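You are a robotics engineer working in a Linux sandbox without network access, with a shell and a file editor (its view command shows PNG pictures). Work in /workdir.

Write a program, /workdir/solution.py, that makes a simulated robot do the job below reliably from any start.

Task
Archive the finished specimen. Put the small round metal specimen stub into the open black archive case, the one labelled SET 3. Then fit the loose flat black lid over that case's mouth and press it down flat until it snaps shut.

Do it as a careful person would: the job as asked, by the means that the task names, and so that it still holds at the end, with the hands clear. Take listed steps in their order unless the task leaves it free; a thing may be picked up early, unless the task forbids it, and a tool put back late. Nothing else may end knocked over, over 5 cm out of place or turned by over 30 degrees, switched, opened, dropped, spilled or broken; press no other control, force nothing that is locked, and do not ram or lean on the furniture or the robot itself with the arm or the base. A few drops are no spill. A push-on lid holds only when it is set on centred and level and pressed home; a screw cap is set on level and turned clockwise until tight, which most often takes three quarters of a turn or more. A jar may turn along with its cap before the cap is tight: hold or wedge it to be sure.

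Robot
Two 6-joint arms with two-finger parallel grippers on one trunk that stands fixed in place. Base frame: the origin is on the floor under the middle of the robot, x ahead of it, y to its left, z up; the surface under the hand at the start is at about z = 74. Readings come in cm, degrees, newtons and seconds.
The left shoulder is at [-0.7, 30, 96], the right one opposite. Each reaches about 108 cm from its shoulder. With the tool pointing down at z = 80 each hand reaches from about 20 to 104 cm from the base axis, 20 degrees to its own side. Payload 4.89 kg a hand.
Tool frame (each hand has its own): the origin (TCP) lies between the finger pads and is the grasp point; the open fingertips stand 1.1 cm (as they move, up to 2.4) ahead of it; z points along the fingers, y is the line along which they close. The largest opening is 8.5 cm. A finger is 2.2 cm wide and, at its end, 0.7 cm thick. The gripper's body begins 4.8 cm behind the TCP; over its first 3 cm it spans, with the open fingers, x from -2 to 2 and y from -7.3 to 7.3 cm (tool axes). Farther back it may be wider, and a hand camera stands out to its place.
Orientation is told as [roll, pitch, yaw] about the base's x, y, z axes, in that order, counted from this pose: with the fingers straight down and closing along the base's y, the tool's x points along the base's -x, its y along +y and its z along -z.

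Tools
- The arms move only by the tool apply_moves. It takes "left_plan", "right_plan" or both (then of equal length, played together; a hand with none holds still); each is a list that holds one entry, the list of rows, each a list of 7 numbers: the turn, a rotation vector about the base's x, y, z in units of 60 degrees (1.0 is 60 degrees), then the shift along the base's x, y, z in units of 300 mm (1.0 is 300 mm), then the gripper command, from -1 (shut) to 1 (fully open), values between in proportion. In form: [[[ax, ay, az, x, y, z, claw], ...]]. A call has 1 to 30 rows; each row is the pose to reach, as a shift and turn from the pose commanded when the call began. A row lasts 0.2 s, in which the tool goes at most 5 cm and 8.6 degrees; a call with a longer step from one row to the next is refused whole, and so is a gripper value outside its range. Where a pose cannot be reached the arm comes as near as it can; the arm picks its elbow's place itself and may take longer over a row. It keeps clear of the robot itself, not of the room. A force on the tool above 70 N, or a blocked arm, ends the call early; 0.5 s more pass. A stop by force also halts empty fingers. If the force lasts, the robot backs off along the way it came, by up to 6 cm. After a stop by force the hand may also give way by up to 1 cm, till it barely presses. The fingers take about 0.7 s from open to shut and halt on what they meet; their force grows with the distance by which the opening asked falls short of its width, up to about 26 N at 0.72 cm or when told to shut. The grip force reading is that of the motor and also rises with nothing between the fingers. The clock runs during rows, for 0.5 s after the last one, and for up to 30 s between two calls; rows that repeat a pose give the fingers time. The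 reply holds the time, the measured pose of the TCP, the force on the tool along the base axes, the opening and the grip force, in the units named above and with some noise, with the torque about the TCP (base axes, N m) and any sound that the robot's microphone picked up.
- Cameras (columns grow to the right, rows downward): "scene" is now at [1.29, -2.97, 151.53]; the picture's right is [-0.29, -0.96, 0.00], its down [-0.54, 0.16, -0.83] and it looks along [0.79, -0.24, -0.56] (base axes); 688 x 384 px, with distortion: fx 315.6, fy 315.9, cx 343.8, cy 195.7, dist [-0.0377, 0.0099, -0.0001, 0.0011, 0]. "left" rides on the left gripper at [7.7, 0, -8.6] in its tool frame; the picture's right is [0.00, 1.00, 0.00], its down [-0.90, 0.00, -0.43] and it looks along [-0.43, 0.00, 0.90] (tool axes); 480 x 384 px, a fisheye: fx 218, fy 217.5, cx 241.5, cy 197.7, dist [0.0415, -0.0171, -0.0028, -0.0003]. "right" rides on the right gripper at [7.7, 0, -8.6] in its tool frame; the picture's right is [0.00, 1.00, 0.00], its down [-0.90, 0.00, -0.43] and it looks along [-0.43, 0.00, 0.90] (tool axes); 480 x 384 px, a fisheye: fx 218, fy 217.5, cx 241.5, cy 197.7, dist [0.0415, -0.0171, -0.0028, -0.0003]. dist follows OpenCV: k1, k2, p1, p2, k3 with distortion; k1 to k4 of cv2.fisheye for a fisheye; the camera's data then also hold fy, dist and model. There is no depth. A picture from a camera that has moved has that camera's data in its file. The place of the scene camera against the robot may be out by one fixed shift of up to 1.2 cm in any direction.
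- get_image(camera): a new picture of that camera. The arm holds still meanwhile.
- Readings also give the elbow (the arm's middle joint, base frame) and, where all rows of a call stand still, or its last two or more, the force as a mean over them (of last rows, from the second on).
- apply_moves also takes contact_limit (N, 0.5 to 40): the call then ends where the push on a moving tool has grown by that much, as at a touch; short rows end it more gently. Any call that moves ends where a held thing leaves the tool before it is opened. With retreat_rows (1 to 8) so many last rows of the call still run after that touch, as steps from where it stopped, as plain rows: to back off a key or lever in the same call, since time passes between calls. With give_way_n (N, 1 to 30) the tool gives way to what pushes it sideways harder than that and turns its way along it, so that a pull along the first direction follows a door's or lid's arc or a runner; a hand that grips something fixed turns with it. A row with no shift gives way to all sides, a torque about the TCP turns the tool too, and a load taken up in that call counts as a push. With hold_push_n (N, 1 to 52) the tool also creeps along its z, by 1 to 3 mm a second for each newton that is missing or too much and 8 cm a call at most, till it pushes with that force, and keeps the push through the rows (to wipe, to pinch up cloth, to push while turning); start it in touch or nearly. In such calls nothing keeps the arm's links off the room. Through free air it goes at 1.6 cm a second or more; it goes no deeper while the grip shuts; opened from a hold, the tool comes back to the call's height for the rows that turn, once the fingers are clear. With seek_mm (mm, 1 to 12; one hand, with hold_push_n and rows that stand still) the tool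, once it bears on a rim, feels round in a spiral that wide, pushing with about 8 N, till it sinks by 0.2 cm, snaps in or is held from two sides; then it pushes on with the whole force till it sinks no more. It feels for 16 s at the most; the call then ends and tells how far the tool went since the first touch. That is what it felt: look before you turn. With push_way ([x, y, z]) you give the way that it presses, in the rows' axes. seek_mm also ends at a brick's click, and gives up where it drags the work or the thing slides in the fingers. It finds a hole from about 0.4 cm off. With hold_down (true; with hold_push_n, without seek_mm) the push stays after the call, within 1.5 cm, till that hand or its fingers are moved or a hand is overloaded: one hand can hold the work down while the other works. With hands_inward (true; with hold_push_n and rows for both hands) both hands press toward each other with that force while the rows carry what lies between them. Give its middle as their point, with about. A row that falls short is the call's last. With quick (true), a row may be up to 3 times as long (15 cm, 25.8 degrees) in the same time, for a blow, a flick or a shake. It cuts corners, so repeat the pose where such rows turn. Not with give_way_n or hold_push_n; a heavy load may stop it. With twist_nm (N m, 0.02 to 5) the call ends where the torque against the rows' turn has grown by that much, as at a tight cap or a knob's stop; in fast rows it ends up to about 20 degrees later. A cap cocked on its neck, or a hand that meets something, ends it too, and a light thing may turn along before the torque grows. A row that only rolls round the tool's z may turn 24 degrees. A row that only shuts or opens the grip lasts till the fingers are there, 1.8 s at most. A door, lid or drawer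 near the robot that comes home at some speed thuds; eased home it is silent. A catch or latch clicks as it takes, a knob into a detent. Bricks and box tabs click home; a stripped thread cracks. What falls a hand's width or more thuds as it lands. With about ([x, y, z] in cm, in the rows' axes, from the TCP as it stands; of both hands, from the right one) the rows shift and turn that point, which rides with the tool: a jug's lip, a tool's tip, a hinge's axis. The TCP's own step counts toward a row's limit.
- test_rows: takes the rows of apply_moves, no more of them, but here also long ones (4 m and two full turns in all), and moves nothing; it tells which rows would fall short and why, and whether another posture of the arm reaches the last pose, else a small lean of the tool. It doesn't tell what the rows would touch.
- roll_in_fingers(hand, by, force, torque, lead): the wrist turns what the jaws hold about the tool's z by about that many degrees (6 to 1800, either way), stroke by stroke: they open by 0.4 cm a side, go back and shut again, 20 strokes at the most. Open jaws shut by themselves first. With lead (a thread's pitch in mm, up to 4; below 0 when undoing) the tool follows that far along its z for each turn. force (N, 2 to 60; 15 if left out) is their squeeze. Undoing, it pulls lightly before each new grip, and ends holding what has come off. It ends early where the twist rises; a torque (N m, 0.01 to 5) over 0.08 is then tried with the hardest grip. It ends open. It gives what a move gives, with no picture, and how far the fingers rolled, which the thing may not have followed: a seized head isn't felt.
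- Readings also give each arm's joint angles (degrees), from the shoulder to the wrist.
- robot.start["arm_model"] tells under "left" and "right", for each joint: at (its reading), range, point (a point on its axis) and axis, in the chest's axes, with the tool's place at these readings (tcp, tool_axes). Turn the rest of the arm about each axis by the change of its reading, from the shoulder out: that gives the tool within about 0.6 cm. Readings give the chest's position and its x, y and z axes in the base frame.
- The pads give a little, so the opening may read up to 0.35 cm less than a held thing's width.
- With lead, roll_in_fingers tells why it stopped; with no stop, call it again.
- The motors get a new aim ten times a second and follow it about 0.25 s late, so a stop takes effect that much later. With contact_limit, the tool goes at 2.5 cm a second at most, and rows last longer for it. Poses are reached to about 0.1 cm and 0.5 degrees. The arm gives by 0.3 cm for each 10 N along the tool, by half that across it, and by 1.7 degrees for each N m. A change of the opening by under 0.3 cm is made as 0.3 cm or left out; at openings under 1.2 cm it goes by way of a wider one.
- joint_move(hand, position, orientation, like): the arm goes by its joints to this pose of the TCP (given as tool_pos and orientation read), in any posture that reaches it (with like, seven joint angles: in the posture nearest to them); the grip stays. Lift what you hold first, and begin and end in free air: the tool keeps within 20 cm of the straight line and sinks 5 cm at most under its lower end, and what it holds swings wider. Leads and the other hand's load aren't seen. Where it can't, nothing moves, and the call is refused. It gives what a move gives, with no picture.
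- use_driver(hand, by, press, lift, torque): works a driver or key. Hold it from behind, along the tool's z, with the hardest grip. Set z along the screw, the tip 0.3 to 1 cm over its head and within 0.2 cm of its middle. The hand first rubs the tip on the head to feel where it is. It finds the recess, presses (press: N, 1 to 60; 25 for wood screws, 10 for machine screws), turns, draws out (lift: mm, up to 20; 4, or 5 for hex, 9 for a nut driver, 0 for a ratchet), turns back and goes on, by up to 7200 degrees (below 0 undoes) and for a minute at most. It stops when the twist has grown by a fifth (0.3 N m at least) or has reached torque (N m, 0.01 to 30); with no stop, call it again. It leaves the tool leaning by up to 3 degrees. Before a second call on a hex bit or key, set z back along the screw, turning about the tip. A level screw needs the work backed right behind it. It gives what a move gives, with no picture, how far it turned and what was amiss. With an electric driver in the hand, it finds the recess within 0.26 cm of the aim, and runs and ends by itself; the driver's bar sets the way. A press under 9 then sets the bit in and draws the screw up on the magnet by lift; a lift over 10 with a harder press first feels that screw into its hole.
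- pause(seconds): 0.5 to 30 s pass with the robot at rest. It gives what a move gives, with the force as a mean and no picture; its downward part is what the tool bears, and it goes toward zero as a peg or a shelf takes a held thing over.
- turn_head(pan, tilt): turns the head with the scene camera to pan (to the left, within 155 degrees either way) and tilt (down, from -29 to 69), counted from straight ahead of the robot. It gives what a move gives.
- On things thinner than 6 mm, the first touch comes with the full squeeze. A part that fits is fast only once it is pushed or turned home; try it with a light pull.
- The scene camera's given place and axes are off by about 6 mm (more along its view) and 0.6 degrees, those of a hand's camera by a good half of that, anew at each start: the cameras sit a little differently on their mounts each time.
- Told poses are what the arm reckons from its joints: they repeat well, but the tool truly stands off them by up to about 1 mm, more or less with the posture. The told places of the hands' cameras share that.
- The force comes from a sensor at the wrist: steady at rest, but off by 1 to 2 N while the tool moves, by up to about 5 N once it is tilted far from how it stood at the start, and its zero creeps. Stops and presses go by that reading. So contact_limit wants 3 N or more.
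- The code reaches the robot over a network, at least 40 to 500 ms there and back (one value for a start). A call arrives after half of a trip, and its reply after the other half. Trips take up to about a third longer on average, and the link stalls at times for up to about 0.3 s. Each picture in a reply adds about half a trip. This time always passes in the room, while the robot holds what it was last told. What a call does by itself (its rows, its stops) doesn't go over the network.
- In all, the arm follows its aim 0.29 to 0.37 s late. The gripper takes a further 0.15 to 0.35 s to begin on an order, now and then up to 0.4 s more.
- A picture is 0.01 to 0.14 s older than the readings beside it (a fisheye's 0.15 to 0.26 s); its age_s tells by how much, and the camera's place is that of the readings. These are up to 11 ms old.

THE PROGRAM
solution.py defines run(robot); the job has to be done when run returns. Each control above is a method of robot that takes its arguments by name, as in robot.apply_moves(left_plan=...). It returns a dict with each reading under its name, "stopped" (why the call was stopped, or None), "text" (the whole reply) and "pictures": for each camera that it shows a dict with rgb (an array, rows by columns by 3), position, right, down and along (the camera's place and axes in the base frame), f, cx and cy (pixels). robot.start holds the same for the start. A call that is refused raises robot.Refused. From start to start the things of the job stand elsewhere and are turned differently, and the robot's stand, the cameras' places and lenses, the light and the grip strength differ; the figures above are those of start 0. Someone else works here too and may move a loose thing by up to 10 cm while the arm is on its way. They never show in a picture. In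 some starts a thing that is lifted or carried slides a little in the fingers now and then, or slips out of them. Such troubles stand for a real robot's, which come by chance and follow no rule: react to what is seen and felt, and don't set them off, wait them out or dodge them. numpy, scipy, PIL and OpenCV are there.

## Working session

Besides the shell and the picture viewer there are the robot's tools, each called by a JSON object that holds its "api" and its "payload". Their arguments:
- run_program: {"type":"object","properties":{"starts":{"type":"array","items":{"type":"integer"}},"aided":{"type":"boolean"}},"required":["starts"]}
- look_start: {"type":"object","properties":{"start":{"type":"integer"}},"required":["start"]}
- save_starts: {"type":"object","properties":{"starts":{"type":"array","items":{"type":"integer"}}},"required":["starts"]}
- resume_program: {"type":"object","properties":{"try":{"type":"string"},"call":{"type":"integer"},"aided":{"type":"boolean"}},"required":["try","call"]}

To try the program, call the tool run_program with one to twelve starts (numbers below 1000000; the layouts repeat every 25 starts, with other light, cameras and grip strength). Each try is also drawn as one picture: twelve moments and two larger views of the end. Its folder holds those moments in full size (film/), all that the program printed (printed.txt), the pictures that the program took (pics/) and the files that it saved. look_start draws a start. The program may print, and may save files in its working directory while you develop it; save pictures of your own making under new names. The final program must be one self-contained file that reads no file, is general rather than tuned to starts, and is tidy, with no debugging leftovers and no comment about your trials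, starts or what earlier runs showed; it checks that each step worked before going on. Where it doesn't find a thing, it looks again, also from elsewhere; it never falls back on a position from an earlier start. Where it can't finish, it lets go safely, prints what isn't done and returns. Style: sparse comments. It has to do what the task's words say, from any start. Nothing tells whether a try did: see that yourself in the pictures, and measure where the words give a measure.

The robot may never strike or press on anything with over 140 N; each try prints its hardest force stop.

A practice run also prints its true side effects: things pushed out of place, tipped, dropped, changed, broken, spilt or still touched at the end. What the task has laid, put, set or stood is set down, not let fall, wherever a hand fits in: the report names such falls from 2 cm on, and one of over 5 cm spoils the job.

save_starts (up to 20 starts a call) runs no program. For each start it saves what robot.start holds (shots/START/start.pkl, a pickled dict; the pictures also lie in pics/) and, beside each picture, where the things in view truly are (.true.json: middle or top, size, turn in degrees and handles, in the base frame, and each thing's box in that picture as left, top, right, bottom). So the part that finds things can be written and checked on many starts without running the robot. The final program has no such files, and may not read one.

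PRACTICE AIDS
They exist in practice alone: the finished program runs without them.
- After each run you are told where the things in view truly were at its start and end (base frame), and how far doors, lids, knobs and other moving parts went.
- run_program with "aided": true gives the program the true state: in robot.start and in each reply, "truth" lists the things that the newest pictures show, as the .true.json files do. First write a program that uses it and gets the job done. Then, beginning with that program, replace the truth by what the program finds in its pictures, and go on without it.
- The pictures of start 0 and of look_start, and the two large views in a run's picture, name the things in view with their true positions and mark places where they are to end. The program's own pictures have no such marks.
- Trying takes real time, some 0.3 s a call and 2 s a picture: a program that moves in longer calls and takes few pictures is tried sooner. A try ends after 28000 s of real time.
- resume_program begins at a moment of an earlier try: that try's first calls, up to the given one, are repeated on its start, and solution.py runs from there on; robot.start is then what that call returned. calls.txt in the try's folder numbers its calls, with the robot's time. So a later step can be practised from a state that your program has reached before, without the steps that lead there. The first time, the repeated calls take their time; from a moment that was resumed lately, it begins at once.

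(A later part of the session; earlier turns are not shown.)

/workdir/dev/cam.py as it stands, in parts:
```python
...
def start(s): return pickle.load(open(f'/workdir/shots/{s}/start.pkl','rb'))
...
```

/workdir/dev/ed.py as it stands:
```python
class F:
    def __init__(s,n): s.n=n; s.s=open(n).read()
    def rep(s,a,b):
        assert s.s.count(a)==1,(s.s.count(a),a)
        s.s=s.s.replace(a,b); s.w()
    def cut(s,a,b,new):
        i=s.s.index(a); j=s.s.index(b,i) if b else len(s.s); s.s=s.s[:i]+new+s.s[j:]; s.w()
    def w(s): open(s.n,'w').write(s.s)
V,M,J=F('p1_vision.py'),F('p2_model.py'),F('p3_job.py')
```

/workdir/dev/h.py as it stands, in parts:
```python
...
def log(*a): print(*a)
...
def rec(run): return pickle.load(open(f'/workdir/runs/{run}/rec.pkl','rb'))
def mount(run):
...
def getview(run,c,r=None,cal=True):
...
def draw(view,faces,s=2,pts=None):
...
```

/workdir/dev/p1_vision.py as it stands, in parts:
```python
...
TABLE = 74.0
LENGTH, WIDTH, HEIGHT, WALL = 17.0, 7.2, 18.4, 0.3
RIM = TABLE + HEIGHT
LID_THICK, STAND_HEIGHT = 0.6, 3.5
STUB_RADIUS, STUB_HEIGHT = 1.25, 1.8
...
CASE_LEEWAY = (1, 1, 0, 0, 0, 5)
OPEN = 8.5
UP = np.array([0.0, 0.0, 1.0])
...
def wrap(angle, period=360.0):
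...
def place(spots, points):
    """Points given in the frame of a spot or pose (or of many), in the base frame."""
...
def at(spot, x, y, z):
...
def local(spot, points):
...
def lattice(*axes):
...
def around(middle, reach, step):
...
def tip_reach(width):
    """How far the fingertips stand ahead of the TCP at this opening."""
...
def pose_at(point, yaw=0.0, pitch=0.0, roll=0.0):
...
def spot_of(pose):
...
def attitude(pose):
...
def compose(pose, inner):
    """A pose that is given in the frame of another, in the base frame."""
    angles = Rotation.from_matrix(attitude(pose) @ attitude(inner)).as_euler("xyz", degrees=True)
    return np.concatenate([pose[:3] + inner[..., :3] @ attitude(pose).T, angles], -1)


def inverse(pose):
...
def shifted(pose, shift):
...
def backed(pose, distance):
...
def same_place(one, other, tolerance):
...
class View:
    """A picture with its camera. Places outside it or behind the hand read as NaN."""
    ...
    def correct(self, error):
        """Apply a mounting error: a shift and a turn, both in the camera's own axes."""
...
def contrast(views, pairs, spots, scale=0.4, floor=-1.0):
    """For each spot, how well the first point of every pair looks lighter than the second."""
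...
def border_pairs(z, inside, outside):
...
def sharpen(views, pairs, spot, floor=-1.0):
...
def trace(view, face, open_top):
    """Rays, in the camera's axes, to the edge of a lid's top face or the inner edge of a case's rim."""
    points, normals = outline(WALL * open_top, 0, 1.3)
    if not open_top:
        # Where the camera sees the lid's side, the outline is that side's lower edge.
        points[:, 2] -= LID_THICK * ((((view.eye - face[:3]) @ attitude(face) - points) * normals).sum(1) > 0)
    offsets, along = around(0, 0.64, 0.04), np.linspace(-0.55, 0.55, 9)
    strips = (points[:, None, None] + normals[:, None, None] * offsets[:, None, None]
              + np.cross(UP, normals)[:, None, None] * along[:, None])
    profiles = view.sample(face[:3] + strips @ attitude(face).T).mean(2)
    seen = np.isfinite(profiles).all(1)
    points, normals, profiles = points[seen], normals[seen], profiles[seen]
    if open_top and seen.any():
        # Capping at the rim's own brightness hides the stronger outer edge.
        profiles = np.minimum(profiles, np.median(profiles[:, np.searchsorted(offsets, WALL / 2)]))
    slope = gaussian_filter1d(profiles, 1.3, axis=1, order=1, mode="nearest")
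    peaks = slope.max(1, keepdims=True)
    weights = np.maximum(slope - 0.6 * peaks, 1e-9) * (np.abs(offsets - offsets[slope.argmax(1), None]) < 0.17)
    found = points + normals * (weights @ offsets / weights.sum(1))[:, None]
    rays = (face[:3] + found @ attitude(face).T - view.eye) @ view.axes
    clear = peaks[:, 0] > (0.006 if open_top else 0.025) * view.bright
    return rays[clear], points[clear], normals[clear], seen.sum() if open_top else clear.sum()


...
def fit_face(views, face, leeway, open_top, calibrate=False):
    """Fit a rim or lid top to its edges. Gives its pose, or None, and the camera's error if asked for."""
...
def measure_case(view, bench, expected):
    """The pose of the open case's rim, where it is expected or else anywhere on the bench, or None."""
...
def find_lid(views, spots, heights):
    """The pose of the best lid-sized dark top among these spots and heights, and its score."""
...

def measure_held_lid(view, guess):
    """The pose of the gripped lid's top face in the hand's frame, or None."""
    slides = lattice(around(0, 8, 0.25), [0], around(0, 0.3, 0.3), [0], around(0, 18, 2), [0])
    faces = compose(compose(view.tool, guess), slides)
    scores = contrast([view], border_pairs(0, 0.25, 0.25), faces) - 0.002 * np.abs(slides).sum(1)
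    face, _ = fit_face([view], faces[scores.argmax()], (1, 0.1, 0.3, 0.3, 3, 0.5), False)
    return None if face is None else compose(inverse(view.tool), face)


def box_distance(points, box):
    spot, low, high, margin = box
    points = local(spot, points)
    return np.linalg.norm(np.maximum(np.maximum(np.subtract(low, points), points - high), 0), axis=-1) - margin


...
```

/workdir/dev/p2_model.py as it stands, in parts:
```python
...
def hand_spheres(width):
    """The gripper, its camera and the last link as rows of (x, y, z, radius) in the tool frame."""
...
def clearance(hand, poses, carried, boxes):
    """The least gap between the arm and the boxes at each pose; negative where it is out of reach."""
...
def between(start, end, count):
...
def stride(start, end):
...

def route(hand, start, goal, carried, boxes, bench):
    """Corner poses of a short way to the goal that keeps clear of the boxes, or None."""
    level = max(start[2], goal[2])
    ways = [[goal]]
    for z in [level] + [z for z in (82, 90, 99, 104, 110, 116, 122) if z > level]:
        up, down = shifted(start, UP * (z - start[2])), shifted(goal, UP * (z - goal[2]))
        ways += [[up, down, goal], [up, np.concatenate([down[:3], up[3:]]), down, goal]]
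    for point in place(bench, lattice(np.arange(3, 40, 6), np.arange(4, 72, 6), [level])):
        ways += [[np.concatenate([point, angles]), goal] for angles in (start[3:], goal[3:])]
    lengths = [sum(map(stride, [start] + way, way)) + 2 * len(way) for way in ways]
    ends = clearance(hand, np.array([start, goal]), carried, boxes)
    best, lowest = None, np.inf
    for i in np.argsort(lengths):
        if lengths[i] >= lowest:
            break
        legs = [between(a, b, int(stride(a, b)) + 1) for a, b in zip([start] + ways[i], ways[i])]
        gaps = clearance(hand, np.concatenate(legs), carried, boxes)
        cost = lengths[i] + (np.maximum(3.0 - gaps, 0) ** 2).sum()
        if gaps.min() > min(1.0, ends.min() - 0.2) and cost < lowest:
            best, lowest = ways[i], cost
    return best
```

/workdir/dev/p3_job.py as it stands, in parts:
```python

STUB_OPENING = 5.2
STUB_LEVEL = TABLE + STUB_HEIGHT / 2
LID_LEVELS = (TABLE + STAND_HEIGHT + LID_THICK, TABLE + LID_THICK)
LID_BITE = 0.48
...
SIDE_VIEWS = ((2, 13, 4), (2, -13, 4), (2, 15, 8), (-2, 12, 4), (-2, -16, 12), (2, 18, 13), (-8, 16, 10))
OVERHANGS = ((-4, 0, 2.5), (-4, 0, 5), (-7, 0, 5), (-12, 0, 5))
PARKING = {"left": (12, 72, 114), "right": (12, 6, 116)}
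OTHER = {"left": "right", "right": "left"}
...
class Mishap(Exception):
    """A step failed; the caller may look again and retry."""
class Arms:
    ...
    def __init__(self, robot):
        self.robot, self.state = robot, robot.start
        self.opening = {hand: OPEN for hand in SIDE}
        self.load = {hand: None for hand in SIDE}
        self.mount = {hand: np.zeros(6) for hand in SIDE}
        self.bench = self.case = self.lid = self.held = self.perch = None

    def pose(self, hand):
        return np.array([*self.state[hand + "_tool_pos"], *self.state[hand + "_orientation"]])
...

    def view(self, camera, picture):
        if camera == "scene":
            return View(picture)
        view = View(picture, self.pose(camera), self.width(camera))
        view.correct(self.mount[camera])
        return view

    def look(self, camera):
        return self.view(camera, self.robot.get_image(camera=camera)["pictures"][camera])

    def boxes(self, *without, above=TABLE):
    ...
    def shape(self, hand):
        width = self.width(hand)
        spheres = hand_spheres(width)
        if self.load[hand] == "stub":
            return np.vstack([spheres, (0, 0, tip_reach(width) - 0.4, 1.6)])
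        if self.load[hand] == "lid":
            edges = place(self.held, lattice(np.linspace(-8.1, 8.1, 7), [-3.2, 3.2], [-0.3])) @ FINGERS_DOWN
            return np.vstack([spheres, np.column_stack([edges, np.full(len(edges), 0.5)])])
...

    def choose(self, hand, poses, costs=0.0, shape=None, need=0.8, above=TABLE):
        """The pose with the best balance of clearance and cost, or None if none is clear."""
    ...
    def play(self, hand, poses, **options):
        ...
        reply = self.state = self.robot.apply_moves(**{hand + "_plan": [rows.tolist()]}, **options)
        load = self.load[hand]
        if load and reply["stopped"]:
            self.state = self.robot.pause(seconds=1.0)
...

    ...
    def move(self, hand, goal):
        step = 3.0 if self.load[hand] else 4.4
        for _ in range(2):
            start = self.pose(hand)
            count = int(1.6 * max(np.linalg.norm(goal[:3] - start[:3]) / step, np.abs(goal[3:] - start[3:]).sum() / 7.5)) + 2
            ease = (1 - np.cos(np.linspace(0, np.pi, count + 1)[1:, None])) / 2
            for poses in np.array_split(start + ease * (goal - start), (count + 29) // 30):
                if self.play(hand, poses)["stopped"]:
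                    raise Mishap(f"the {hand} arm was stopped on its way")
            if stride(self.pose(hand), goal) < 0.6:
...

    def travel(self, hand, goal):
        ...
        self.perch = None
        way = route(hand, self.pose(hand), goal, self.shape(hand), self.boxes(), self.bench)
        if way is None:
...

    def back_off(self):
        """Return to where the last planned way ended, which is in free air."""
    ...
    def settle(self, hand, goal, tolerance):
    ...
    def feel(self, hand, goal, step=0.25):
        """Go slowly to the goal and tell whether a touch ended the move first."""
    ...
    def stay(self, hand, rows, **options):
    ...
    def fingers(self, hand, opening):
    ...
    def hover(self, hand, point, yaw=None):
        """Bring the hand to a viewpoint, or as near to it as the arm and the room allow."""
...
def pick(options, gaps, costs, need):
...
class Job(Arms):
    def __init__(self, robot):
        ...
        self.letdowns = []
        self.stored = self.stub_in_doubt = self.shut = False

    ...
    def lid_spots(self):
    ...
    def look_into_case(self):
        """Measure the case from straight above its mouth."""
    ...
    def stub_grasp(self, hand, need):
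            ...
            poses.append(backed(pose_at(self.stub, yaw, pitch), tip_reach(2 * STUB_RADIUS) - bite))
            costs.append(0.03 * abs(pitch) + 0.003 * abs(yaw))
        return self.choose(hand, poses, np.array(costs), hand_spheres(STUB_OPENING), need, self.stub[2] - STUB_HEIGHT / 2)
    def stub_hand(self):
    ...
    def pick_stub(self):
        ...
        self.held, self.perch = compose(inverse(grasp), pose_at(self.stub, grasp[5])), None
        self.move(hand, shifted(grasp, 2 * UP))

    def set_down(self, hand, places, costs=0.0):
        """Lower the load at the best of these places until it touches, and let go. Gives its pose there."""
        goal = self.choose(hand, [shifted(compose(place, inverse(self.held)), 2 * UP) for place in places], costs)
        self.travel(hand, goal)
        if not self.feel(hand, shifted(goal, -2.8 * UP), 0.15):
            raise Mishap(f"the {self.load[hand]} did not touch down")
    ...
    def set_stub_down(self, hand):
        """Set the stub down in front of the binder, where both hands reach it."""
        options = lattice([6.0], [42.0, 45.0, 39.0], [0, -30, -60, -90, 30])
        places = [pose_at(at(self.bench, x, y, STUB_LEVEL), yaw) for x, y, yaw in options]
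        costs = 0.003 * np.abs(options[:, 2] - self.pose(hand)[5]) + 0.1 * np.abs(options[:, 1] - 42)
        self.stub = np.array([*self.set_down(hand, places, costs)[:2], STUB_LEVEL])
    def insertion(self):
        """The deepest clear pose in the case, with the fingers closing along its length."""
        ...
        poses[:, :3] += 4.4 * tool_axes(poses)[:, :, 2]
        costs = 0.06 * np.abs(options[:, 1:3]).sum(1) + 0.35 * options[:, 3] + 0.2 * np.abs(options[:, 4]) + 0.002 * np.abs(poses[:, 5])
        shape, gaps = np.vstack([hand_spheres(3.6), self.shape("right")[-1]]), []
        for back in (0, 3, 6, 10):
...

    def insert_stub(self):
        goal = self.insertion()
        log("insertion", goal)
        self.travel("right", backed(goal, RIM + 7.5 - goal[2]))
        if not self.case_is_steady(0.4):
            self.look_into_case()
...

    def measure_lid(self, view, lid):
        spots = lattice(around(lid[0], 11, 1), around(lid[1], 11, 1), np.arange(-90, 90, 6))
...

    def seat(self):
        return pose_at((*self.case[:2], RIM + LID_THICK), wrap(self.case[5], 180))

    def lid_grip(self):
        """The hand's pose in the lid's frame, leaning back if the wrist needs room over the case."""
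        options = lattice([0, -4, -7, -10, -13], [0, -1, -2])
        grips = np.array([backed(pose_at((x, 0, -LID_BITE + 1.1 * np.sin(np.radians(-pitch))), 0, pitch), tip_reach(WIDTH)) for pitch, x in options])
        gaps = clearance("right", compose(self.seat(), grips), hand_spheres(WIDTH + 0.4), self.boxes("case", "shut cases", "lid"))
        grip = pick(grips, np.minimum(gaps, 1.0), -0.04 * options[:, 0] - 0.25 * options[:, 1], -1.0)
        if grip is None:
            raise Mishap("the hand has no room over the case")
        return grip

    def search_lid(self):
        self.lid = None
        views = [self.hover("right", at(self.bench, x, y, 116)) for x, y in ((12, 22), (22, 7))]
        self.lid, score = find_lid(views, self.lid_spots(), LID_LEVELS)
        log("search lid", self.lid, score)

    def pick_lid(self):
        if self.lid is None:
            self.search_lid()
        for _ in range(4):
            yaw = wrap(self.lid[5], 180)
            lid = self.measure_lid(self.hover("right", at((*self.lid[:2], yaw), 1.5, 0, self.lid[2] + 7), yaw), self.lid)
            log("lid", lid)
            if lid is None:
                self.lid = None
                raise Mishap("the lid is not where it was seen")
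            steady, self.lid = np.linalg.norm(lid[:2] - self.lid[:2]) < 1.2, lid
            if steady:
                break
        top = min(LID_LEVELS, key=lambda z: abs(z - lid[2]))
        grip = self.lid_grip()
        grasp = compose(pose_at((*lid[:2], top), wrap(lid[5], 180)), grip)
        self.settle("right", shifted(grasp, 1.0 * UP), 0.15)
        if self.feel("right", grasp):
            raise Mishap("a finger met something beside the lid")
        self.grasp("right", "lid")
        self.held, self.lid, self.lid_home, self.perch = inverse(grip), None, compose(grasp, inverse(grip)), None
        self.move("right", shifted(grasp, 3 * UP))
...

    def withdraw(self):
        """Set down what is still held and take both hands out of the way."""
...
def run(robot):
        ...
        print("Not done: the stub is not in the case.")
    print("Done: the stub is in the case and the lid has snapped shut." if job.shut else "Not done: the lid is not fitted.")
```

```bash
cd /workdir/dev; cp p1_vision.py p1_old.txt; cp p3_job.py p3_old.txt; cp p2_model.py p2_old.txt; python3 - <<'EOF'
from ed import *
V.rep('''    return np.concatenate([pose[:3] + inner[..., :3] @ attitude(pose).T, angles], -1)''','''    return np.concatenate([pose[..., :3] + (attitude(pose) @ inner[..., :3, None])[..., 0], angles], -1)''')
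V.rep('LID_THICK, STAND_HEIGHT = 0.6, 3.5','LID_THICK, LID_BEVEL, STAND_HEIGHT = 0.6, 0.17, 3.5')
V.rep('''        points[:, 2] -= LID_THICK * ((((view.eye - face[:3]) @ attitude(face) - points) * normals).sum(1) > 0)''','''        facing = (((view.eye - face[:3]) @ attitude(face) - points) * normals).sum(1) > 0
        points[:, 2] = np.where(facing, LID_BEVEL - LID_THICK, -LID_BEVEL)''')
V.cut('def measure_held_lid','def box_distance','''def measure_held_lid(view, hand, guess):
    """The pose of the gripped lid's top face in the hand's frame, or None. The view must not mask the fingers."""
    slides = lattice(around(0, 3, 0.2), [0], around(0, 0.3, 0.3), [0], around(0, 24, 1.5), [0])
    faces = compose(hand, compose(slides, guess))
    scores = contrast([view], border_pairs(-LID_BEVEL, 0.25, 0.25), faces, floor=0.0) - np.abs(slides) @ [0.02, 0, 0.05, 0, 0.002, 0]
    face, _ = fit_face([view], faces[scores.argmax()], (1, 0.1, 0.3, 0.3, 3, 0.5), False)
    return None if face is None else compose(inverse(hand), face)


''')
EOF
cat > t14.py <<'EOF'
from h import *
ims=[]
for d in sorted(glob.glob('/workdir/runs/0[12][2489]_start*')):
    run=d.split('/')[-1]
    if run<'018': continue
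    L=open(d+'/log.txt').read().split('\n'); r=None; n=0
    for i,l in enumerate(L):
        if l.startswith('lid ['): lid=np.array(l[5:-1].split(),float); lidc=int(L[i-1].split()[0][1:]); grip=None
        if l.startswith('in hand') and 'image' in L[i-1] and n<4:
            r=r or rec(run); c=int(L[i-1].split()[0][1:]); n+=1
            if grip is None:
                k=next(k for k in range(lidc,c) if r[k][0]=='apply_moves' and r[k][2]['right_gripper_force']>15); g=r[k][2]
                grip=compose(inverse(np.array([*g['right_tool_pos'],*g['right_orientation']])),pose_at((*lid[:2],78.1),lid[5]))
                v=getview(run,lidc,r); f=fit_face([v],lid,(1,1,.5,0,0,5),False)[0]; f6=fit_face([v],lid,(1,1,1,5,5,5),False)[0]
                print(run,'lid',f,f6[2:],'nominal',grip)
            v=getview(run,c,r); tool=v.tool; v.tool=None; t=time.time()
            h=measure_held_lid(v,tool,grip); print('   ',c,None if h is None else h-grip)
            if run in ('022_start5','022_start6','022_start12') and n<3: ims.append(draw(v,[compose(tool,grip),None if h is None else compose(tool,h)])[100:700,200:760])
while len(ims)%3: ims.append(0*ims[0])
cv2.imwrite('/workdir/pics/o.png',np.vstack([np.hstack(ims[i:i+3]) for i in range(0,len(ims),3)])[...,::-1])
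EOF
python3 t14.py
```

```text
018_start11 lid [59.   -5.12 78.09  0.   -0.   -0.76] [78.05  0.81 -0.56 -0.78] nominal [ 0.09 -0.02 -1.33 -0.21 10.3  -0.1 ]
    41 [-0.05 -0.17 -0.02 -0.01 -0.01  0.16]
    46 [-0.01 -0.18  0.01  1.26 -0.54  0.27]
018_start5 lid [59.   -5.05 78.11 -0.   -0.    0.03] [78.08 -1.5  -0.27  0.01] nominal [ 2.02  0.04 -1.52  0.02  7.1   0.13]
    66 [-0.03 -0.06 -0.02 -0.   -0.18  0.25]
019_start1 lid [ 54.04 -10.06  78.09   0.    -0.     0.04] [78.07  0.16 -0.28  0.04] nominal [ 0.   -0.02 -1.14 -0.2  -0.1  -0.06]
    58 [-0.01 -0.03  0.05  0.04 -0.51 -0.01]
    64 [-0.01 -0.    0.06  0.33 -0.47  0.01]
019_start3 lid [ 59.06 -10.01  78.03   0.    -0.     0.07] [78.    1.91  0.16  0.09] nominal [-0.02  0.02 -1.19 -0.3   0.2  -0.23]
    66 [ 0.04  0.02 -0.    0.05  0.24 -0.02]
    71 [ 0.05 -0.03 -0.07  0.01  0.4   0.05]
019_start4 lid [54.05 -4.94 78.11  0.   -0.    0.06] [78.07  0.53 -0.45  0.05] nominal [-0.01 -0.03 -1.2   0.1  -0.1  -0.14]
    57 [-0.    0.03  0.01  0.34 -0.37  0.09]
019_start4 lid [53.82 -4.06 78.06 -0.   -0.   11.69] [78.04 -0.03 -0.31 11.69] nominal [-0.    0.   -1.15  0.1   0.1  -0.11]
    88 [-0.04  0.   -0.01  0.08 -0.18 -0.13]
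    94 [ 0.01  0.01 -0.02 -0.23 -0.11  0.2 ]
022_start0 lid [54.04 -5.02 78.09 -0.   -0.    0.02] [78.06 -0.19 -0.47  0.01] nominal [ 0.09 -0.03 -1.27  0.22  9.7   0.15]
    72 [-0.03 -0.01  0.14  0.42  0.34  0.61]
022_start12 lid [ 58.98 -14.98  78.08   0.    -0.    -0.08] [78.03  0.71 -0.59 -0.08] nominal [ 0.    0.06 -1.16 -0.2   0.4   0.32]
    79 [ 0.   -0.   -0.02  0.14 -0.36 -0.16]
    81 [-0.01  0.    0.01  0.18 -0.41 -0.17]
    83 [ 0.03 -0.04 -0.01  0.14 -0.39 -0.1 ]
    85 [ 0.05 -0.02 -0.08 -1.01  0.17 -0.26]
022_start13 lid [54.13 -9.96 78.08  0.   -0.   -0.01] [78.04  2.57 -0.   -0.  ] nominal [ 0.03 -0.01 -1.2  -0.1  -0.1  -0.21]
    167 [-0.04  0.01 -0.03  0.06 -0.19  0.11]
    169 [-0.03 -0.04 -0.03  0.1  -0.24 -0.04]
022_start2 lid [ 63.7  -10.5   78.08   0.    -0.    -2.98] [78.06  0.95 -0.19 -2.97] nominal [-0.03 -0.02 -1.15  0.1  -0.1   0.02]
    82 [ 0.   -0.06 -0.03  1.58  0.22 -0.23]
022_start5 lid [59.04 -5.07 78.12 -0.   -0.    0.08] [78.05  0.15 -0.78  0.05] nominal [ 2.06  0.02 -1.49  0.1   7.3  -0.01]
    70 [ 0.36 -0.08 -0.47  0.65  4.33  0.58]
    72 [ 0.29 -0.07 -0.44  0.32  5.57  0.15]
    74 [-0.02 -0.06 -0.41  0.31  4.8   0.4 ]
    76 [-0.11 -0.05 -0.32 -0.1   6.03 -0.05]
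022_start6 lid [64.05 -5.09 78.16 -0.   -0.    0.01] [78.12 -0.14 -0.56 -0.01] nominal [ 0.12 -0.07 -1.31 -0.12  9.9  -0.11]
    65 [-0.01  0.06  0.14  0.27  0.43  0.23]
022_start7 lid [ 59.01 -10.09  78.1    0.    -0.    -0.28] [78.05  1.4  -0.29 -0.27] nominal [ 0.02  0.07 -1.2  -0.1   0.1  -0.27]
    64 [-0.   -0.14 -0.03 -0.05 -0.52 -0.01]
022_start8 lid [ 54.01 -15.1   78.06   0.    -0.     0.06] [78.06  4.64 -0.19  0.03] nominal [-0.03 -0.02 -1.17 -0.1  -0.   -0.04]
    68 [ 0.04 -0.02 -0.01  0.41 -0.13  0.15]
022_start9 lid [ 64.01 -10.11  78.06   0.    -0.    -0.2 ] [78.05  1.04 -0.06 -0.2 ] nominal [ 0.04  0.01 -1.13 -0.3   0.    0.  ]
    70 [-0.01 -0.09 -0.03  0.06 -0.31 -0.19]
```

View /workdir/pics/o.png

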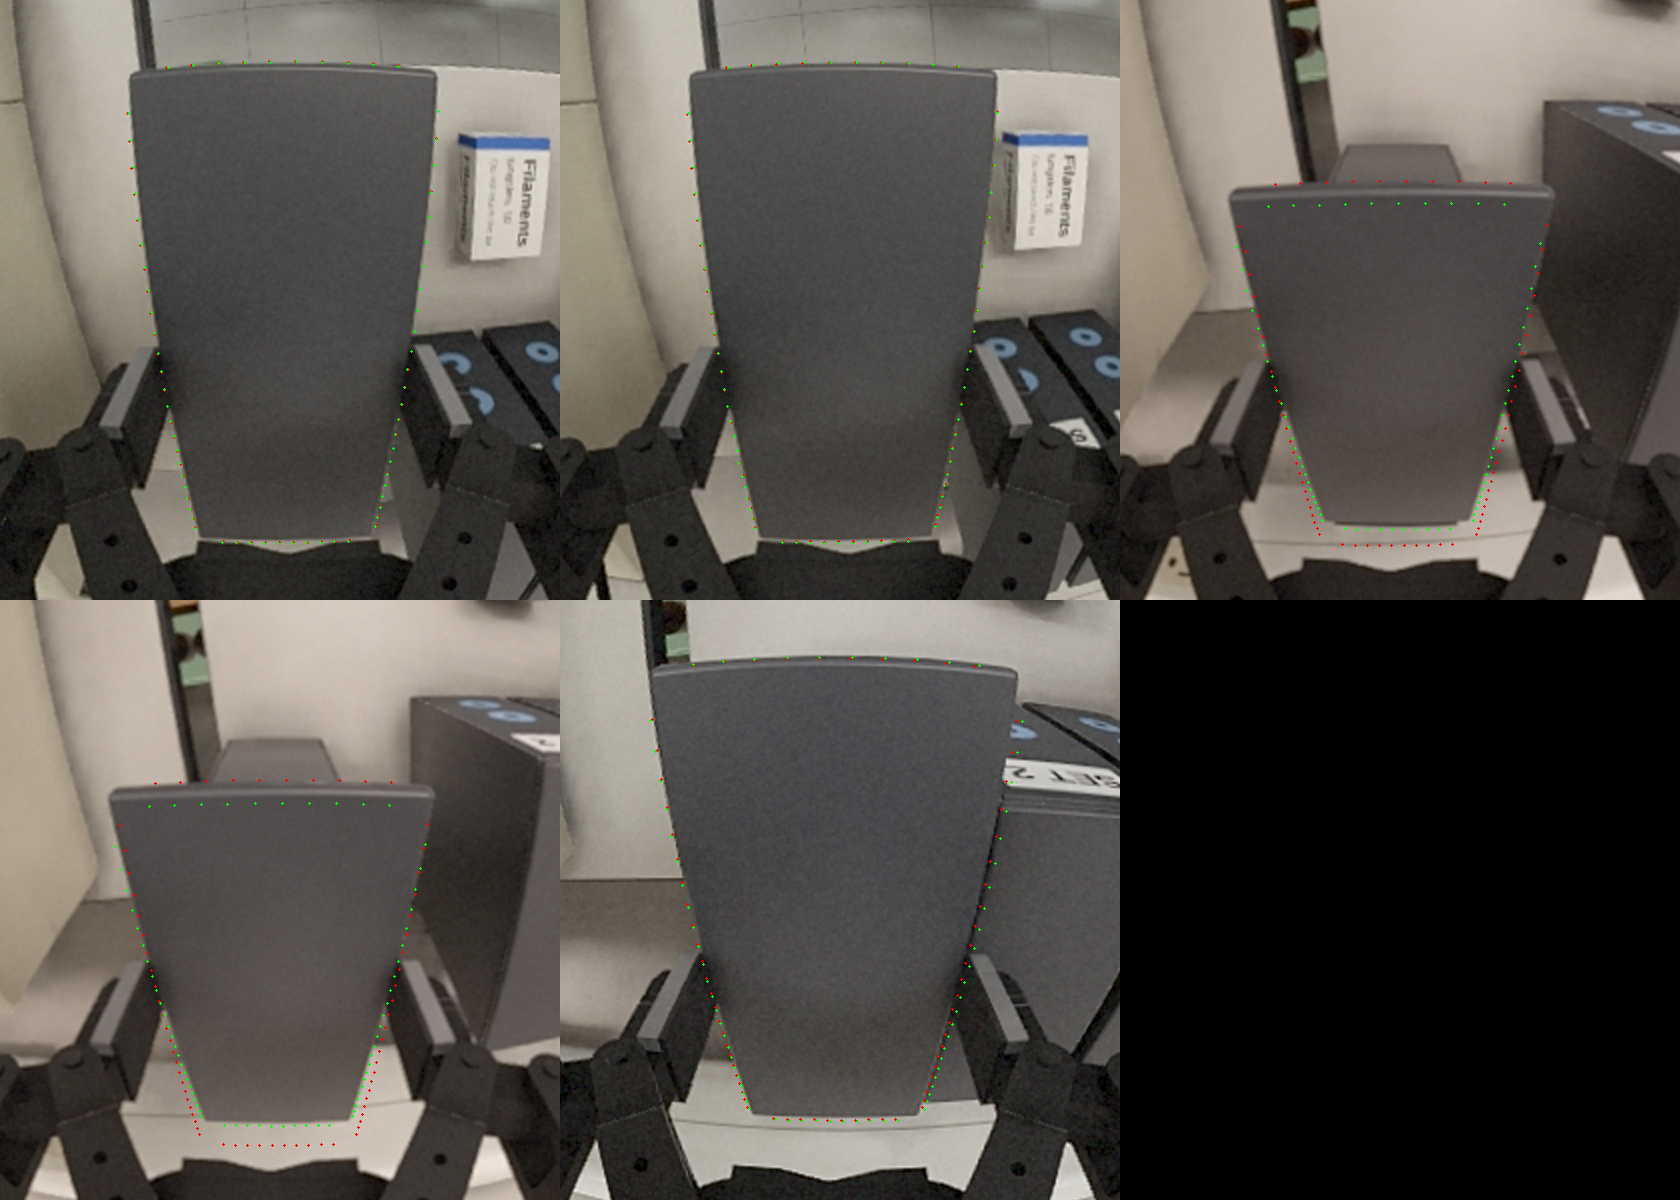

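```bash
cd /workdir/dev; python3 - <<'EOF'
from ed import *
V.rep('''    return None if face is None else compose(inverse(hand), face)''','''    # The pads leave the lid free only to slide and to pitch.
    return None if face is None else compose(inverse(hand), face) * [1, 0, 1, 0, 1, 0]''')
V.rep('''def measure_held_lid(''','''def fit_lid(views, near):
    """The pose of a level lid's top face close to this one, or None."""
    spot = sharpen(views, border_pairs(near[2], 0.25, 0.25), spot_of(near), 0.0)
    return fit_face(views, pose_at((*spot[:2], near[2]), spot[2]), CASE_LEEWAY, False)[0]


def measure_held_lid(''')
M.cut('def route(',None,'''def fall_risk(poses, bench):
    """A cost for carrying something high up or near the bench's edges."""
    x, y, z = local(bench, poses[:, :3]).T
    return (0.08 * (z - TABLE) + 0.3 * np.maximum(8 - np.minimum(x, y), 0)).sum()


def route(hand, start, goal, carried, boxes, bench, loaded):
    """Corner poses of a short way to the goal that keeps clear of the boxes, or None."""
    level = max(start[2], goal[2])
    ways = [[goal]]
    for z in [level] + [z for z in (82, 90, 99, 104, 110, 116, 122) if z > level]:
        up, down = shifted(start, UP * (z - start[2])), shifted(goal, UP * (z - goal[2]))
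        ways += [[up, down, goal], [up, np.concatenate([down[:3], up[3:]]), down, goal]]
    for point in place(bench, lattice([3, 5, 8, 14, 20, 26, 32, 38], np.arange(4, 72, 6), [level])):
        ways += [[np.concatenate([point, angles]), goal] for angles in (start[3:], goal[3:])]
    paths = [np.concatenate([between(a, b, int(stride(a, b)) + 1) for a, b in zip([start] + way, way)]) for way in ways]
    costs = [len(path) + 2 * len(way) + loaded * fall_risk(path, bench) for way, path in zip(ways, paths)]
    need = min(1.0, clearance(hand, np.array([start, goal]), carried, boxes).min() - 0.2)
    best, lowest = None, np.inf
    for i in np.argsort(costs):
        if costs[i] >= lowest:
            break
        gaps = clearance(hand, paths[i], carried, boxes)
        cost = costs[i] + (np.maximum(2.5 - gaps, 0) ** 2).sum()
        if gaps.min() > need and cost < lowest:
            best, lowest = ways[i], cost
    return best
''')
J.rep('''OVERHANGS = ((-4, 0, 2.5), (-4, 0, 5), (-7, 0, 5), (-12, 0, 5))\n''','')
J.rep('''STUB_OPENING = 5.2\n''','''STUB_OPENING = 5.2\nSTUB_SPHERES = [(-0.6, 0, 2.0, 0.8), (0.6, 0, 2.0, 0.8)]\n''')
J.rep('''np.vstack([spheres, (0, 0, tip_reach(width) - 0.4, 1.6)])''','''np.vstack([spheres, STUB_SPHERES])''')
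J.rep('''        width = self.width(hand)
        spheres = hand_spheres(width)''','''        spheres = hand_spheres(self.width(hand))''')
J.rep('''np.vstack([hand_spheres(3.6), self.shape("right")[-1]])''','''np.vstack([hand_spheres(3.6), STUB_SPHERES])''')
J.rep('''        self.bench = self.case = self.lid = self.held = self.perch = None
''','''        self.bench = self.case = self.lid = self.held = self.perch = None
        self.snapped = False
''')
J.rep('''        load = self.load[hand]
        if load and reply''','''        self.snapped |= "snap" in str(reply.get("heard"))
        load = self.load[hand]
        if load and reply''')
J.rep('''        step = 3.0 if self.load[hand] else 4.4\n''','')
J.rep('''start[:3]) / step, np.abs(goal''','''start[:3]) / 4.4, np.abs(goal''')
J.rep('''                if self.play(hand, poses)["stopped"]:
                    raise Mishap(f"the {hand} arm was stopped on its way")''','''                if self.play(hand, poses)["stopped"] or np.linalg.norm(self.state[hand + "_contact_force"]) > 10:
                    self.perch = self.perch or (hand, start)
                    raise Mishap(f"the {hand} arm met something on its way")''')
J.rep('''self.shape(hand), self.boxes(), self.bench)''','''self.shape(hand), self.boxes(), self.bench, bool(self.load[hand]))''')
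J.rep('''self.stored = self.stub_in_doubt = self.shut = False''','''self.stored = self.stub_in_doubt = False''')
J.rep('''            costs.append(0.03 * abs(pitch) + 0.003 * abs(yaw))''','''            costs.append(0.03 * abs(pitch - STUB_LEAN[hand]) + 0.003 * abs(yaw))''')
J.rep('''STUB_LEVEL =''','''STUB_LEAN = {"left": 0, "right": -20}\nSTUB_LEVEL =''')
J.rep('''        self.move(hand, shifted(grasp, 2 * UP))

    def set_down''','''        self.move(hand, shifted(grasp, 1.5 * UP))

    def set_down''')
J.rep('''[shifted(compose(place, inverse(self.held)), 2 * UP) for place in places]''','''[shifted(compose(place, inverse(self.held)), 1.5 * UP) for place in places]''')
J.rep('''shifted(goal, -2.8 * UP), 0.15)''','''shifted(goal, -2.4 * UP), 0.15)''')
J.rep('''lattice([6.0], [42.0, 45.0, 39.0], [0, -30, -60, -90, 30])''','''lattice([8.0, 6.0], [45.0, 48.0], [0, -30, -60, -90, 30])''')
J.rep('''0.1 * np.abs(options[:, 1] - 42)''','''0.1 * (options[:, 1] - options[:, 0])''')
J.rep('''0.2 * np.abs(options[:, 4]) + 0.002 * np.abs(poses[:, 5])''','''0.2 * np.abs(options[:, 4]) + 0.001 * options[:, 0]''')
J.rep('''    def insert_stub(self):
        goal = self.insertion()
        log("insertion", goal)
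        self.travel("right", backed(goal, RIM + 7.5 - goal[2]))
''','''    def foot(self, top):
        """A low pose beside the case, well in from the bench's edges, from which to raise the stub."""
        points = place(self.bench, lattice(np.arange(9, 18, 2), np.arange(9, 27, 2), [TABLE + 8.7]))
        poses = [pose_at(point, top[5]) for point in points]
        return self.choose("right", poses, 0.4 * np.linalg.norm(points - top[:3], axis=1), need=1.2)

    def insert_stub(self):
        goal = self.insertion()
        top = backed(goal, RIM + 7 - goal[2])
        foot = self.foot(top)
        log("insertion", goal, "foot", foot)
        if foot is not None and self.pose("right")[2] < foot[2]:
            self.travel("right", foot)
        self.travel("right", top)
''')
J.cut('    def measure_lid(self','    def withdraw(self','''    def seat(self):
        return pose_at((*self.case[:2], RIM + LID_THICK), wrap(self.case[5], 180))

    def search_lid(self):
        self.lid = None
        views = [self.hover("right", at(self.bench, x, y, 116)) for x, y in ((12, 22), (22, 7))]
        self.lid, score = find_lid(views, self.lid_spots(), LID_LEVELS)
        log("search lid", self.lid, score)

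    def measure_lid(self):
        """Look at the lid from straight above where it is thought to lie."""
        yaw = wrap(self.lid[5], 180)
        self.fingers("right", OPEN)
        self.lid = fit_lid([self.hover("right", at((*self.lid[:2], yaw), 1.5, 0, self.lid[2] + 7), yaw)], self.lid)
        log("lid", self.lid)
        if self.lid is None:
            raise Mishap("the lid is not where it was seen")
        self.lid[5] = wrap(self.lid[5], 180)

    def lid_grip(self, lid):
        """The hand's pose in the lid's frame, leaning back where the wrist needs room, here or over the case."""
        options = lattice([0, -4, -7, -10, -13, -17], [0, -1, -2])
        grips = np.array([backed(pose_at((x, 0, -LID_BITE + 1.1 * np.sin(np.radians(-pitch))), 0, pitch), tip_reach(WIDTH)) for pitch, x in options])
        gaps = [clearance("right", compose(pose, grips), hand_spheres(width), self.boxes("lid", above=pose[2] - 0.2))
                for pose, width in ((lid, OPEN), (self.seat(), WIDTH + 0.4))]
        grip = pick(grips, np.minimum(np.min(gaps, 0), 1.0), -0.04 * options[:, 0] - 0.25 * options[:, 1], 0.2)
        log("grip", grip, np.max(gaps, 1))
        if grip is None:
            raise Mishap("the hand has no room to take the lid")
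        return grip

    def pick_lid(self):
        grip = self.lid_grip(self.lid)
        grasp = compose(self.lid, grip)
        self.travel("right", backed(grasp, 3))
        self.settle("right", backed(grasp, 1), 0.15)
        lid, self.lid = self.lid, None
        if self.feel("right", grasp) and stride(self.pose("right"), grasp) > 0.4:
            raise Mishap("a finger met something beside the lid")
        self.grasp("right", "lid")
        self.held, self.perch = compose(inverse(self.pose("right")), lid) * [1, 0, 1, 0, 1, 0], None
        if self.lid_home is None:
            self.lid_home = lid
        self.move("right", shifted(grasp, 2 * UP))
        self.travel("right", shifted(grasp, (RIM + 4.6 - lid[2]) * UP))
        self.check_hold(0.0)

    def check_hold(self, tolerance):
        """Take note if the lid has slid in the fingers by more than the tolerance."""
        held = measure_held_lid(self.look("right", masked=False), self.pose("right"), self.held)
        log("in hand", held, self.held)
        if held is not None and stride(held, self.held) > tolerance:
            self.held = held

    def lid_poses(self, offsets):
        """Clear poses that hold the lid level and in line with the case, at these offsets from its seat."""
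        for offset in offsets:
            pose = compose(compose(self.seat(), pose_at(offset)), inverse(self.held))
            if self.choose("right", [pose], need=0.5) is not None:
                yield pose

    def watch_case(self):
        """Look past the held lid; if the case has been moved, measure it anew from two viewpoints."""
        views = []
        for pose in self.lid_poses(SIDE_VIEWS):
            self.travel("right", pose)
            view = self.look("right")
            view.held_lid = compose(view.tool, self.held)
            case = measure_case(view, self.bench, self.case)
            log("side", case)
            if case is None:
                continue
            if same_place(case, self.case, 0.5):
                both = fit_face(views + [view], case, CASE_LEEWAY, True)[0] if views else self.case
                self.case = case if both is None else both
                return
            self.case, views = case, [view]
        raise Mishap("the case was not seen beside the lid")

    def place_lid(self):
        """Lay the lid on the rim and let go."""
        self.travel("right", next(self.lid_poses([(0, 0, 3), (-1, 0, 3), (-3, 0, 3)]), None))
        self.check_hold(0.8)
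        goal = compose(self.seat(), inverse(self.held))
        if self.choose("right", [goal], shape=hand_spheres(WIDTH), need=0.0, above=RIM + LID_THICK) is None:
            raise Mishap("the lid has slid too far in the fingers")
        self.settle("right", shifted(goal, 1.2 * UP), 0.07)
        if not self.feel("right", shifted(goal, -0.7 * UP), 0.1):
            raise Mishap("the lid did not meet the case")
        log("seat", self.pose("right") - goal)
        self.fingers("right", WIDTH + 0.4)
        self.lid = self.seat()
        self.back_off()

    def lid_is_seated(self):
        return abs(self.lid[2] - RIM - LID_THICK) < 0.3 and same_place(self.lid, self.case, 0.35)

    def press_lid(self):
        """Press on the lid's middle with shut fingers, harder each time, until it snaps."""
        goal = shifted(compose(self.lid, self.lid_grip(self.lid)), (LID_BITE + tip_reach(0) - tip_reach(WIDTH)) * UP)
        self.fingers("right", 0.0)
        self.travel("right", shifted(goal, 2 * UP))
        if not self.feel("right", shifted(goal, -0.6 * UP), 0.15):
            self.lid = None
            raise Mishap("the fingers did not meet the lid")
        log("top", self.pose("right") - goal)
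        for force in (20, 34, 50):
            if not self.snapped:
                self.stay("right", 6, hold_push_n=force, push_way=[0, 0, -1])
        self.stay("right", 6, hold_push_n=1.5, push_way=[0, 0, -1])
        self.back_off()

    def shut_case(self):
        if self.snapped:
            return
        if self.load["right"]:
            self.lid = self.set_down("right", [self.lid_home])
        if self.lid is None:
            self.search_lid()
        if self.lid[2] < RIM:
            self.fingers("right", OPEN)
            self.look_into_case()
        self.measure_lid()
        self.pick_lid()
        self.watch_case()
        self.place_lid()
        self.measure_lid()
        if not self.lid_is_seated():
            raise Mishap("the lid does not lie square on the case")
        self.press_lid()
        if not self.snapped:
            raise Mishap("the lid did not snap")

''')
J.rep('job.shut else','job.snapped else')
J.rep('''    def view(self, camera, picture):
        if camera == "scene":
            return View(picture)
        view = View(picture, self.pose(camera), self.width(camera))
        view.correct(self.mount[camera])
        return view

    def look(self, camera):
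        return self.view(camera, self.robot.get_image(camera=camera)["pictures"][camera])
''','''    def view(self, camera, picture, masked=True):
        if camera == "scene":
            return View(picture)
        view = View(picture, self.pose(camera) if masked else None, self.width(camera))
        view.correct(self.mount[camera])
        return view

    def look(self, camera, masked=True):
        return self.view(camera, self.robot.get_image(camera=camera)["pictures"][camera], masked)
''')
EOF
cat > t17.py <<'EOF'
from h import *
L=pickle.load(open('layouts.pkl','rb'))
class R: start={'right_width':2.45,'left_width':8.5}
import sys
log=lambda *a:None
for s,(bench,case,stub) in L.items():
    J=Job(R); J.bench,J.case=bench,case; J.lid=pose_at(at(bench,10,22,78.1)); J.stub=at(bench,8,45,STUB_LEVEL)
    hand,g=J.stub_hand(); J.load['right']='stub'; J.state={'right_width':2.45}
    goal=J.insertion(); top=backed(goal,RIM+7-goal[2]); foot=J.foot(top); t=time.time()
    f=lambda p:'(%.0f,%.0f,%.0f|%.0f,%.0f)'%(*local(bench,p[:3]),p[4],p[5])
    a=route('right',shifted(g,1.5*UP),foot,J.shape('right'),J.boxes(),bench,True); b=route('right',foot,top,J.shape('right'),J.boxes(),bench,True)
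    print(s,hand,f(g),*map(f,a),'^',*map(f,b),'goal z %.1f'%goal[2],'%.1fs'%(time.time()-t),end=' ')
    try: print('grip',J.lid_grip(J.lid)[[0,4]])
    except Mishap as e: print(e)
EOF
python3 t17.py
```

```text
0 right (7,45,77|-20,0) (8,28,83|-20,0) (13,11,83|0,-90) ^ (20,10,99|-12,-90) (29,11,99|-12,-90) goal z 89.0 0.1s grip [ -0.28   0.     1.31   0.   -10.     0.  ] [6.16 4.77]
grip [ -0.28 -10.  ]
1 right (7,45,77|-20,0) (8,28,83|-20,0) (11,9,83|0,84) ^ (14,10,99|4,84) (28,6,99|4,84) goal z 85.6 0.1s grip [0.   0.   1.14 0.   0.   0.  ] [6.16 4.53]
grip [0. 0.]
2 right (7,45,77|-20,0) (8,28,83|-20,0) (11,17,83|0,81) ^ (20,16,99|0,81) (24,7,99|0,81) goal z 85.0 0.1s grip [0.   0.   1.14 0.   0.   0.  ] [6.16 7.45]
grip [0. 0.]
3 right (7,45,77|-20,0) (8,28,83|-20,0) (9,19,83|0,-57) ^ (8,10,99|0,-57) (10,5,99|0,-57) goal z 85.0 0.1s grip [0.   0.   1.14 0.   0.   0.  ] [2.84 8.82]
grip [0. 0.]
4 right (7,45,77|-20,0) (8,28,83|-20,0) (13,15,83|0,-66) ^ (20,10,99|0,-66) (22,5,99|0,-66) goal z 85.3 0.1s grip [0.   0.   1.14 0.   0.   0.  ] [6.16 2.35]
grip [0. 0.]
5 right (7,45,77|-20,0) (8,28,83|-20,0) (15,9,83|0,-96) ^ (20,10,99|-8,-96) (30,4,99|-8,-96) goal z 92.0 0.1s grip [ -2.47   0.     1.39   0.   -17.     0.  ] [6.16 0.29]
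grip [ -2.47 -17.  ]
6 right (7,45,77|-20,0) (8,28,83|-20,0) (13,9,83|0,-90) ^ (20,10,99|8,-90) (29,9,99|8,-90) goal z 89.0 0.1s grip [ -0.28   0.     1.31   0.   -10.     0.  ] [6.16 5.15]
grip [ -0.28 -10.  ]
7 right (7,45,77|-20,0) (8,28,83|-20,0) (11,19,83|0,61) ^ (14,16,99|0,61) (18,5,99|0,61) goal z 85.0 0.1s grip [0.   0.   1.14 0.   0.   0.  ] [ 5.49 10.25]
grip [0. 0.]
8 right (7,45,77|-20,0) (8,28,83|-20,0) (13,15,83|0,-79) ^ (14,10,99|0,-79) (22,3,99|0,-79) goal z 85.0 0.1s grip [0.   0.   1.14 0.   0.   0.  ] [6.16 5.24]
grip [0. 0.]
9 right (7,45,77|-20,0) (8,28,83|-20,0) (9,17,83|0,68) ^ (20,10,99|0,68) (18,4,99|0,68) goal z 85.0 0.1s grip [0.   0.   1.14 0.   0.   0.  ] [5.85 9.28]
grip [0. 0.]
10 right (7,45,77|-20,0) (8,28,83|-20,0) (11,11,83|0,-92) ^ (20,10,99|0,-92) (24,2,99|0,-92) goal z 85.9 0.1s grip [0.   0.   1.14 0.   0.   0.  ] [6.16 3.65]
grip [0. 0.]
11 right (7,45,77|-20,0) (8,28,83|-20,0) (13,11,83|0,-90) ^ (20,10,99|-12,-90) (29,11,99|-12,-90) goal z 89.0 0.1s grip [ -0.28   0.     1.31   0.   -10.     0.  ] [6.16 4.98]
grip [ -0.28 -10.  ]
12 right (7,45,77|-20,0) (8,28,83|-20,0) (13,17,83|0,-95) ^ (14,10,99|0,-95) (14,5,99|0,-95) goal z 85.0 0.1s grip [0.   0.   1.14 0.   0.   0.  ] [ 4.43 12.04]
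grip [0. 0.]
13 right (7,45,77|-20,0) (8,28,83|-20,0) (9,19,83|0,-106) ^ (8,16,99|0,-106) (10,7,99|0,-106) goal z 85.0 0.1s grip [0.   0.   1.14 0.   0.   0.  ] [ 2.84 14.61]
grip [0. 0.]
14 right (7,45,77|-20,0) (8,28,83|-20,0) (11,15,83|0,83) ^ (20,16,99|0,83) (24,5,99|0,83) goal z 85.3 0.1s grip [0.   0.   1.14 0.   0.   0.  ] [6.16 5.23]
grip [0. 0.]
15 right (7,45,77|-20,0) (8,28,83|-20,0) (9,17,83|0,-80) ^ (8,10,99|0,-80) (7,4,99|0,-80) goal z 85.0 0.1s grip [0.   0.   1.14 0.   0.   0.  ] [ 2.84 15.23]
grip [0. 0.]
16 right (7,45,77|-20,0) (7,45,99|-20,0) (11,21,99|-20,0) (11,21,99|0,-116) (11,21,83|0,-116) ^ (8,16,99|0,-116) (10,9,99|0,-116) goal z 85.0 0.6s grip [0.   0.   1.14 0.   0.   0.  ] [ 0.75 16.08]
grip [0. 0.]
17 right (7,45,77|-20,0) (8,34,83|-20,0) (9,15,83|0,92) ^ (14,16,99|0,92) (22,8,99|0,92) goal z 85.0 0.1s grip [0.   0.   1.14 0.   0.   0.  ] [6.16 7.4 ]
grip [0. 0.]
18 right (7,45,77|-20,0) (8,28,83|-20,0) (11,19,83|0,61) ^ (14,16,99|0,61) (18,6,99|0,61) goal z 85.0 0.1s grip [0.   0.   1.14 0.   0.   0.  ] [4.94 9.94]
grip [0. 0.]
19 right (7,45,77|-20,0) (8,28,83|-20,0) (9,21,83|0,-77) ^ (8,16,99|0,-77) (8,8,99|0,-77) goal z 85.0 0.1s grip [0.   0.   1.14 0.   0.   0.  ] [ 1.81 15.47]
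grip [0. 0.]
20 right (7,45,77|-20,0) (8,28,83|-20,0) (15,21,83|0,-50) ^ (8,16,99|0,-50) (9,7,99|0,-50) goal z 85.0 0.1s grip [-0.11  0.    1.21  0.   -4.    0.  ] [2.22 8.72]
grip [-0.11 -4.  ]
21 right (7,45,77|-20,0) (8,28,83|-20,0) (9,21,83|0,83) ^ (14,10,99|0,83) (19,5,99|0,83) goal z 85.0 0.1s grip [0.   0.   1.14 0.   0.   0.  ] [6.16 7.92]
grip [0. 0.]
22 right (7,45,77|-20,0) (8,28,83|-20,0) (13,9,83|0,-90) ^ (20,10,99|8,-90) (29,8,99|8,-90) goal z 86.0 0.1s grip [-0.2   0.    1.26  0.   -7.    0.  ] [6.16 5.8 ]
grip [-0.2 -7. ]
23 right (7,45,77|-20,0) (8,28,83|-20,0) (11,21,83|0,-17) ^ (8,16,99|0,-17) (14,6,99|0,-17) goal z 85.0 0.1s grip [0.   0.   1.14 0.   0.   0.  ] [4.84 5.5 ]
grip [0. 0.]
24 right (7,45,77|-20,0) (8,28,83|-20,0) (9,21,83|0,-57) ^ (8,16,99|0,-57) (12,9,99|0,-57) goal z 85.0 0.1s grip [0.   0.   1.14 0.   0.   0.  ] [2.69 9.86]
grip [0. 0.]
```

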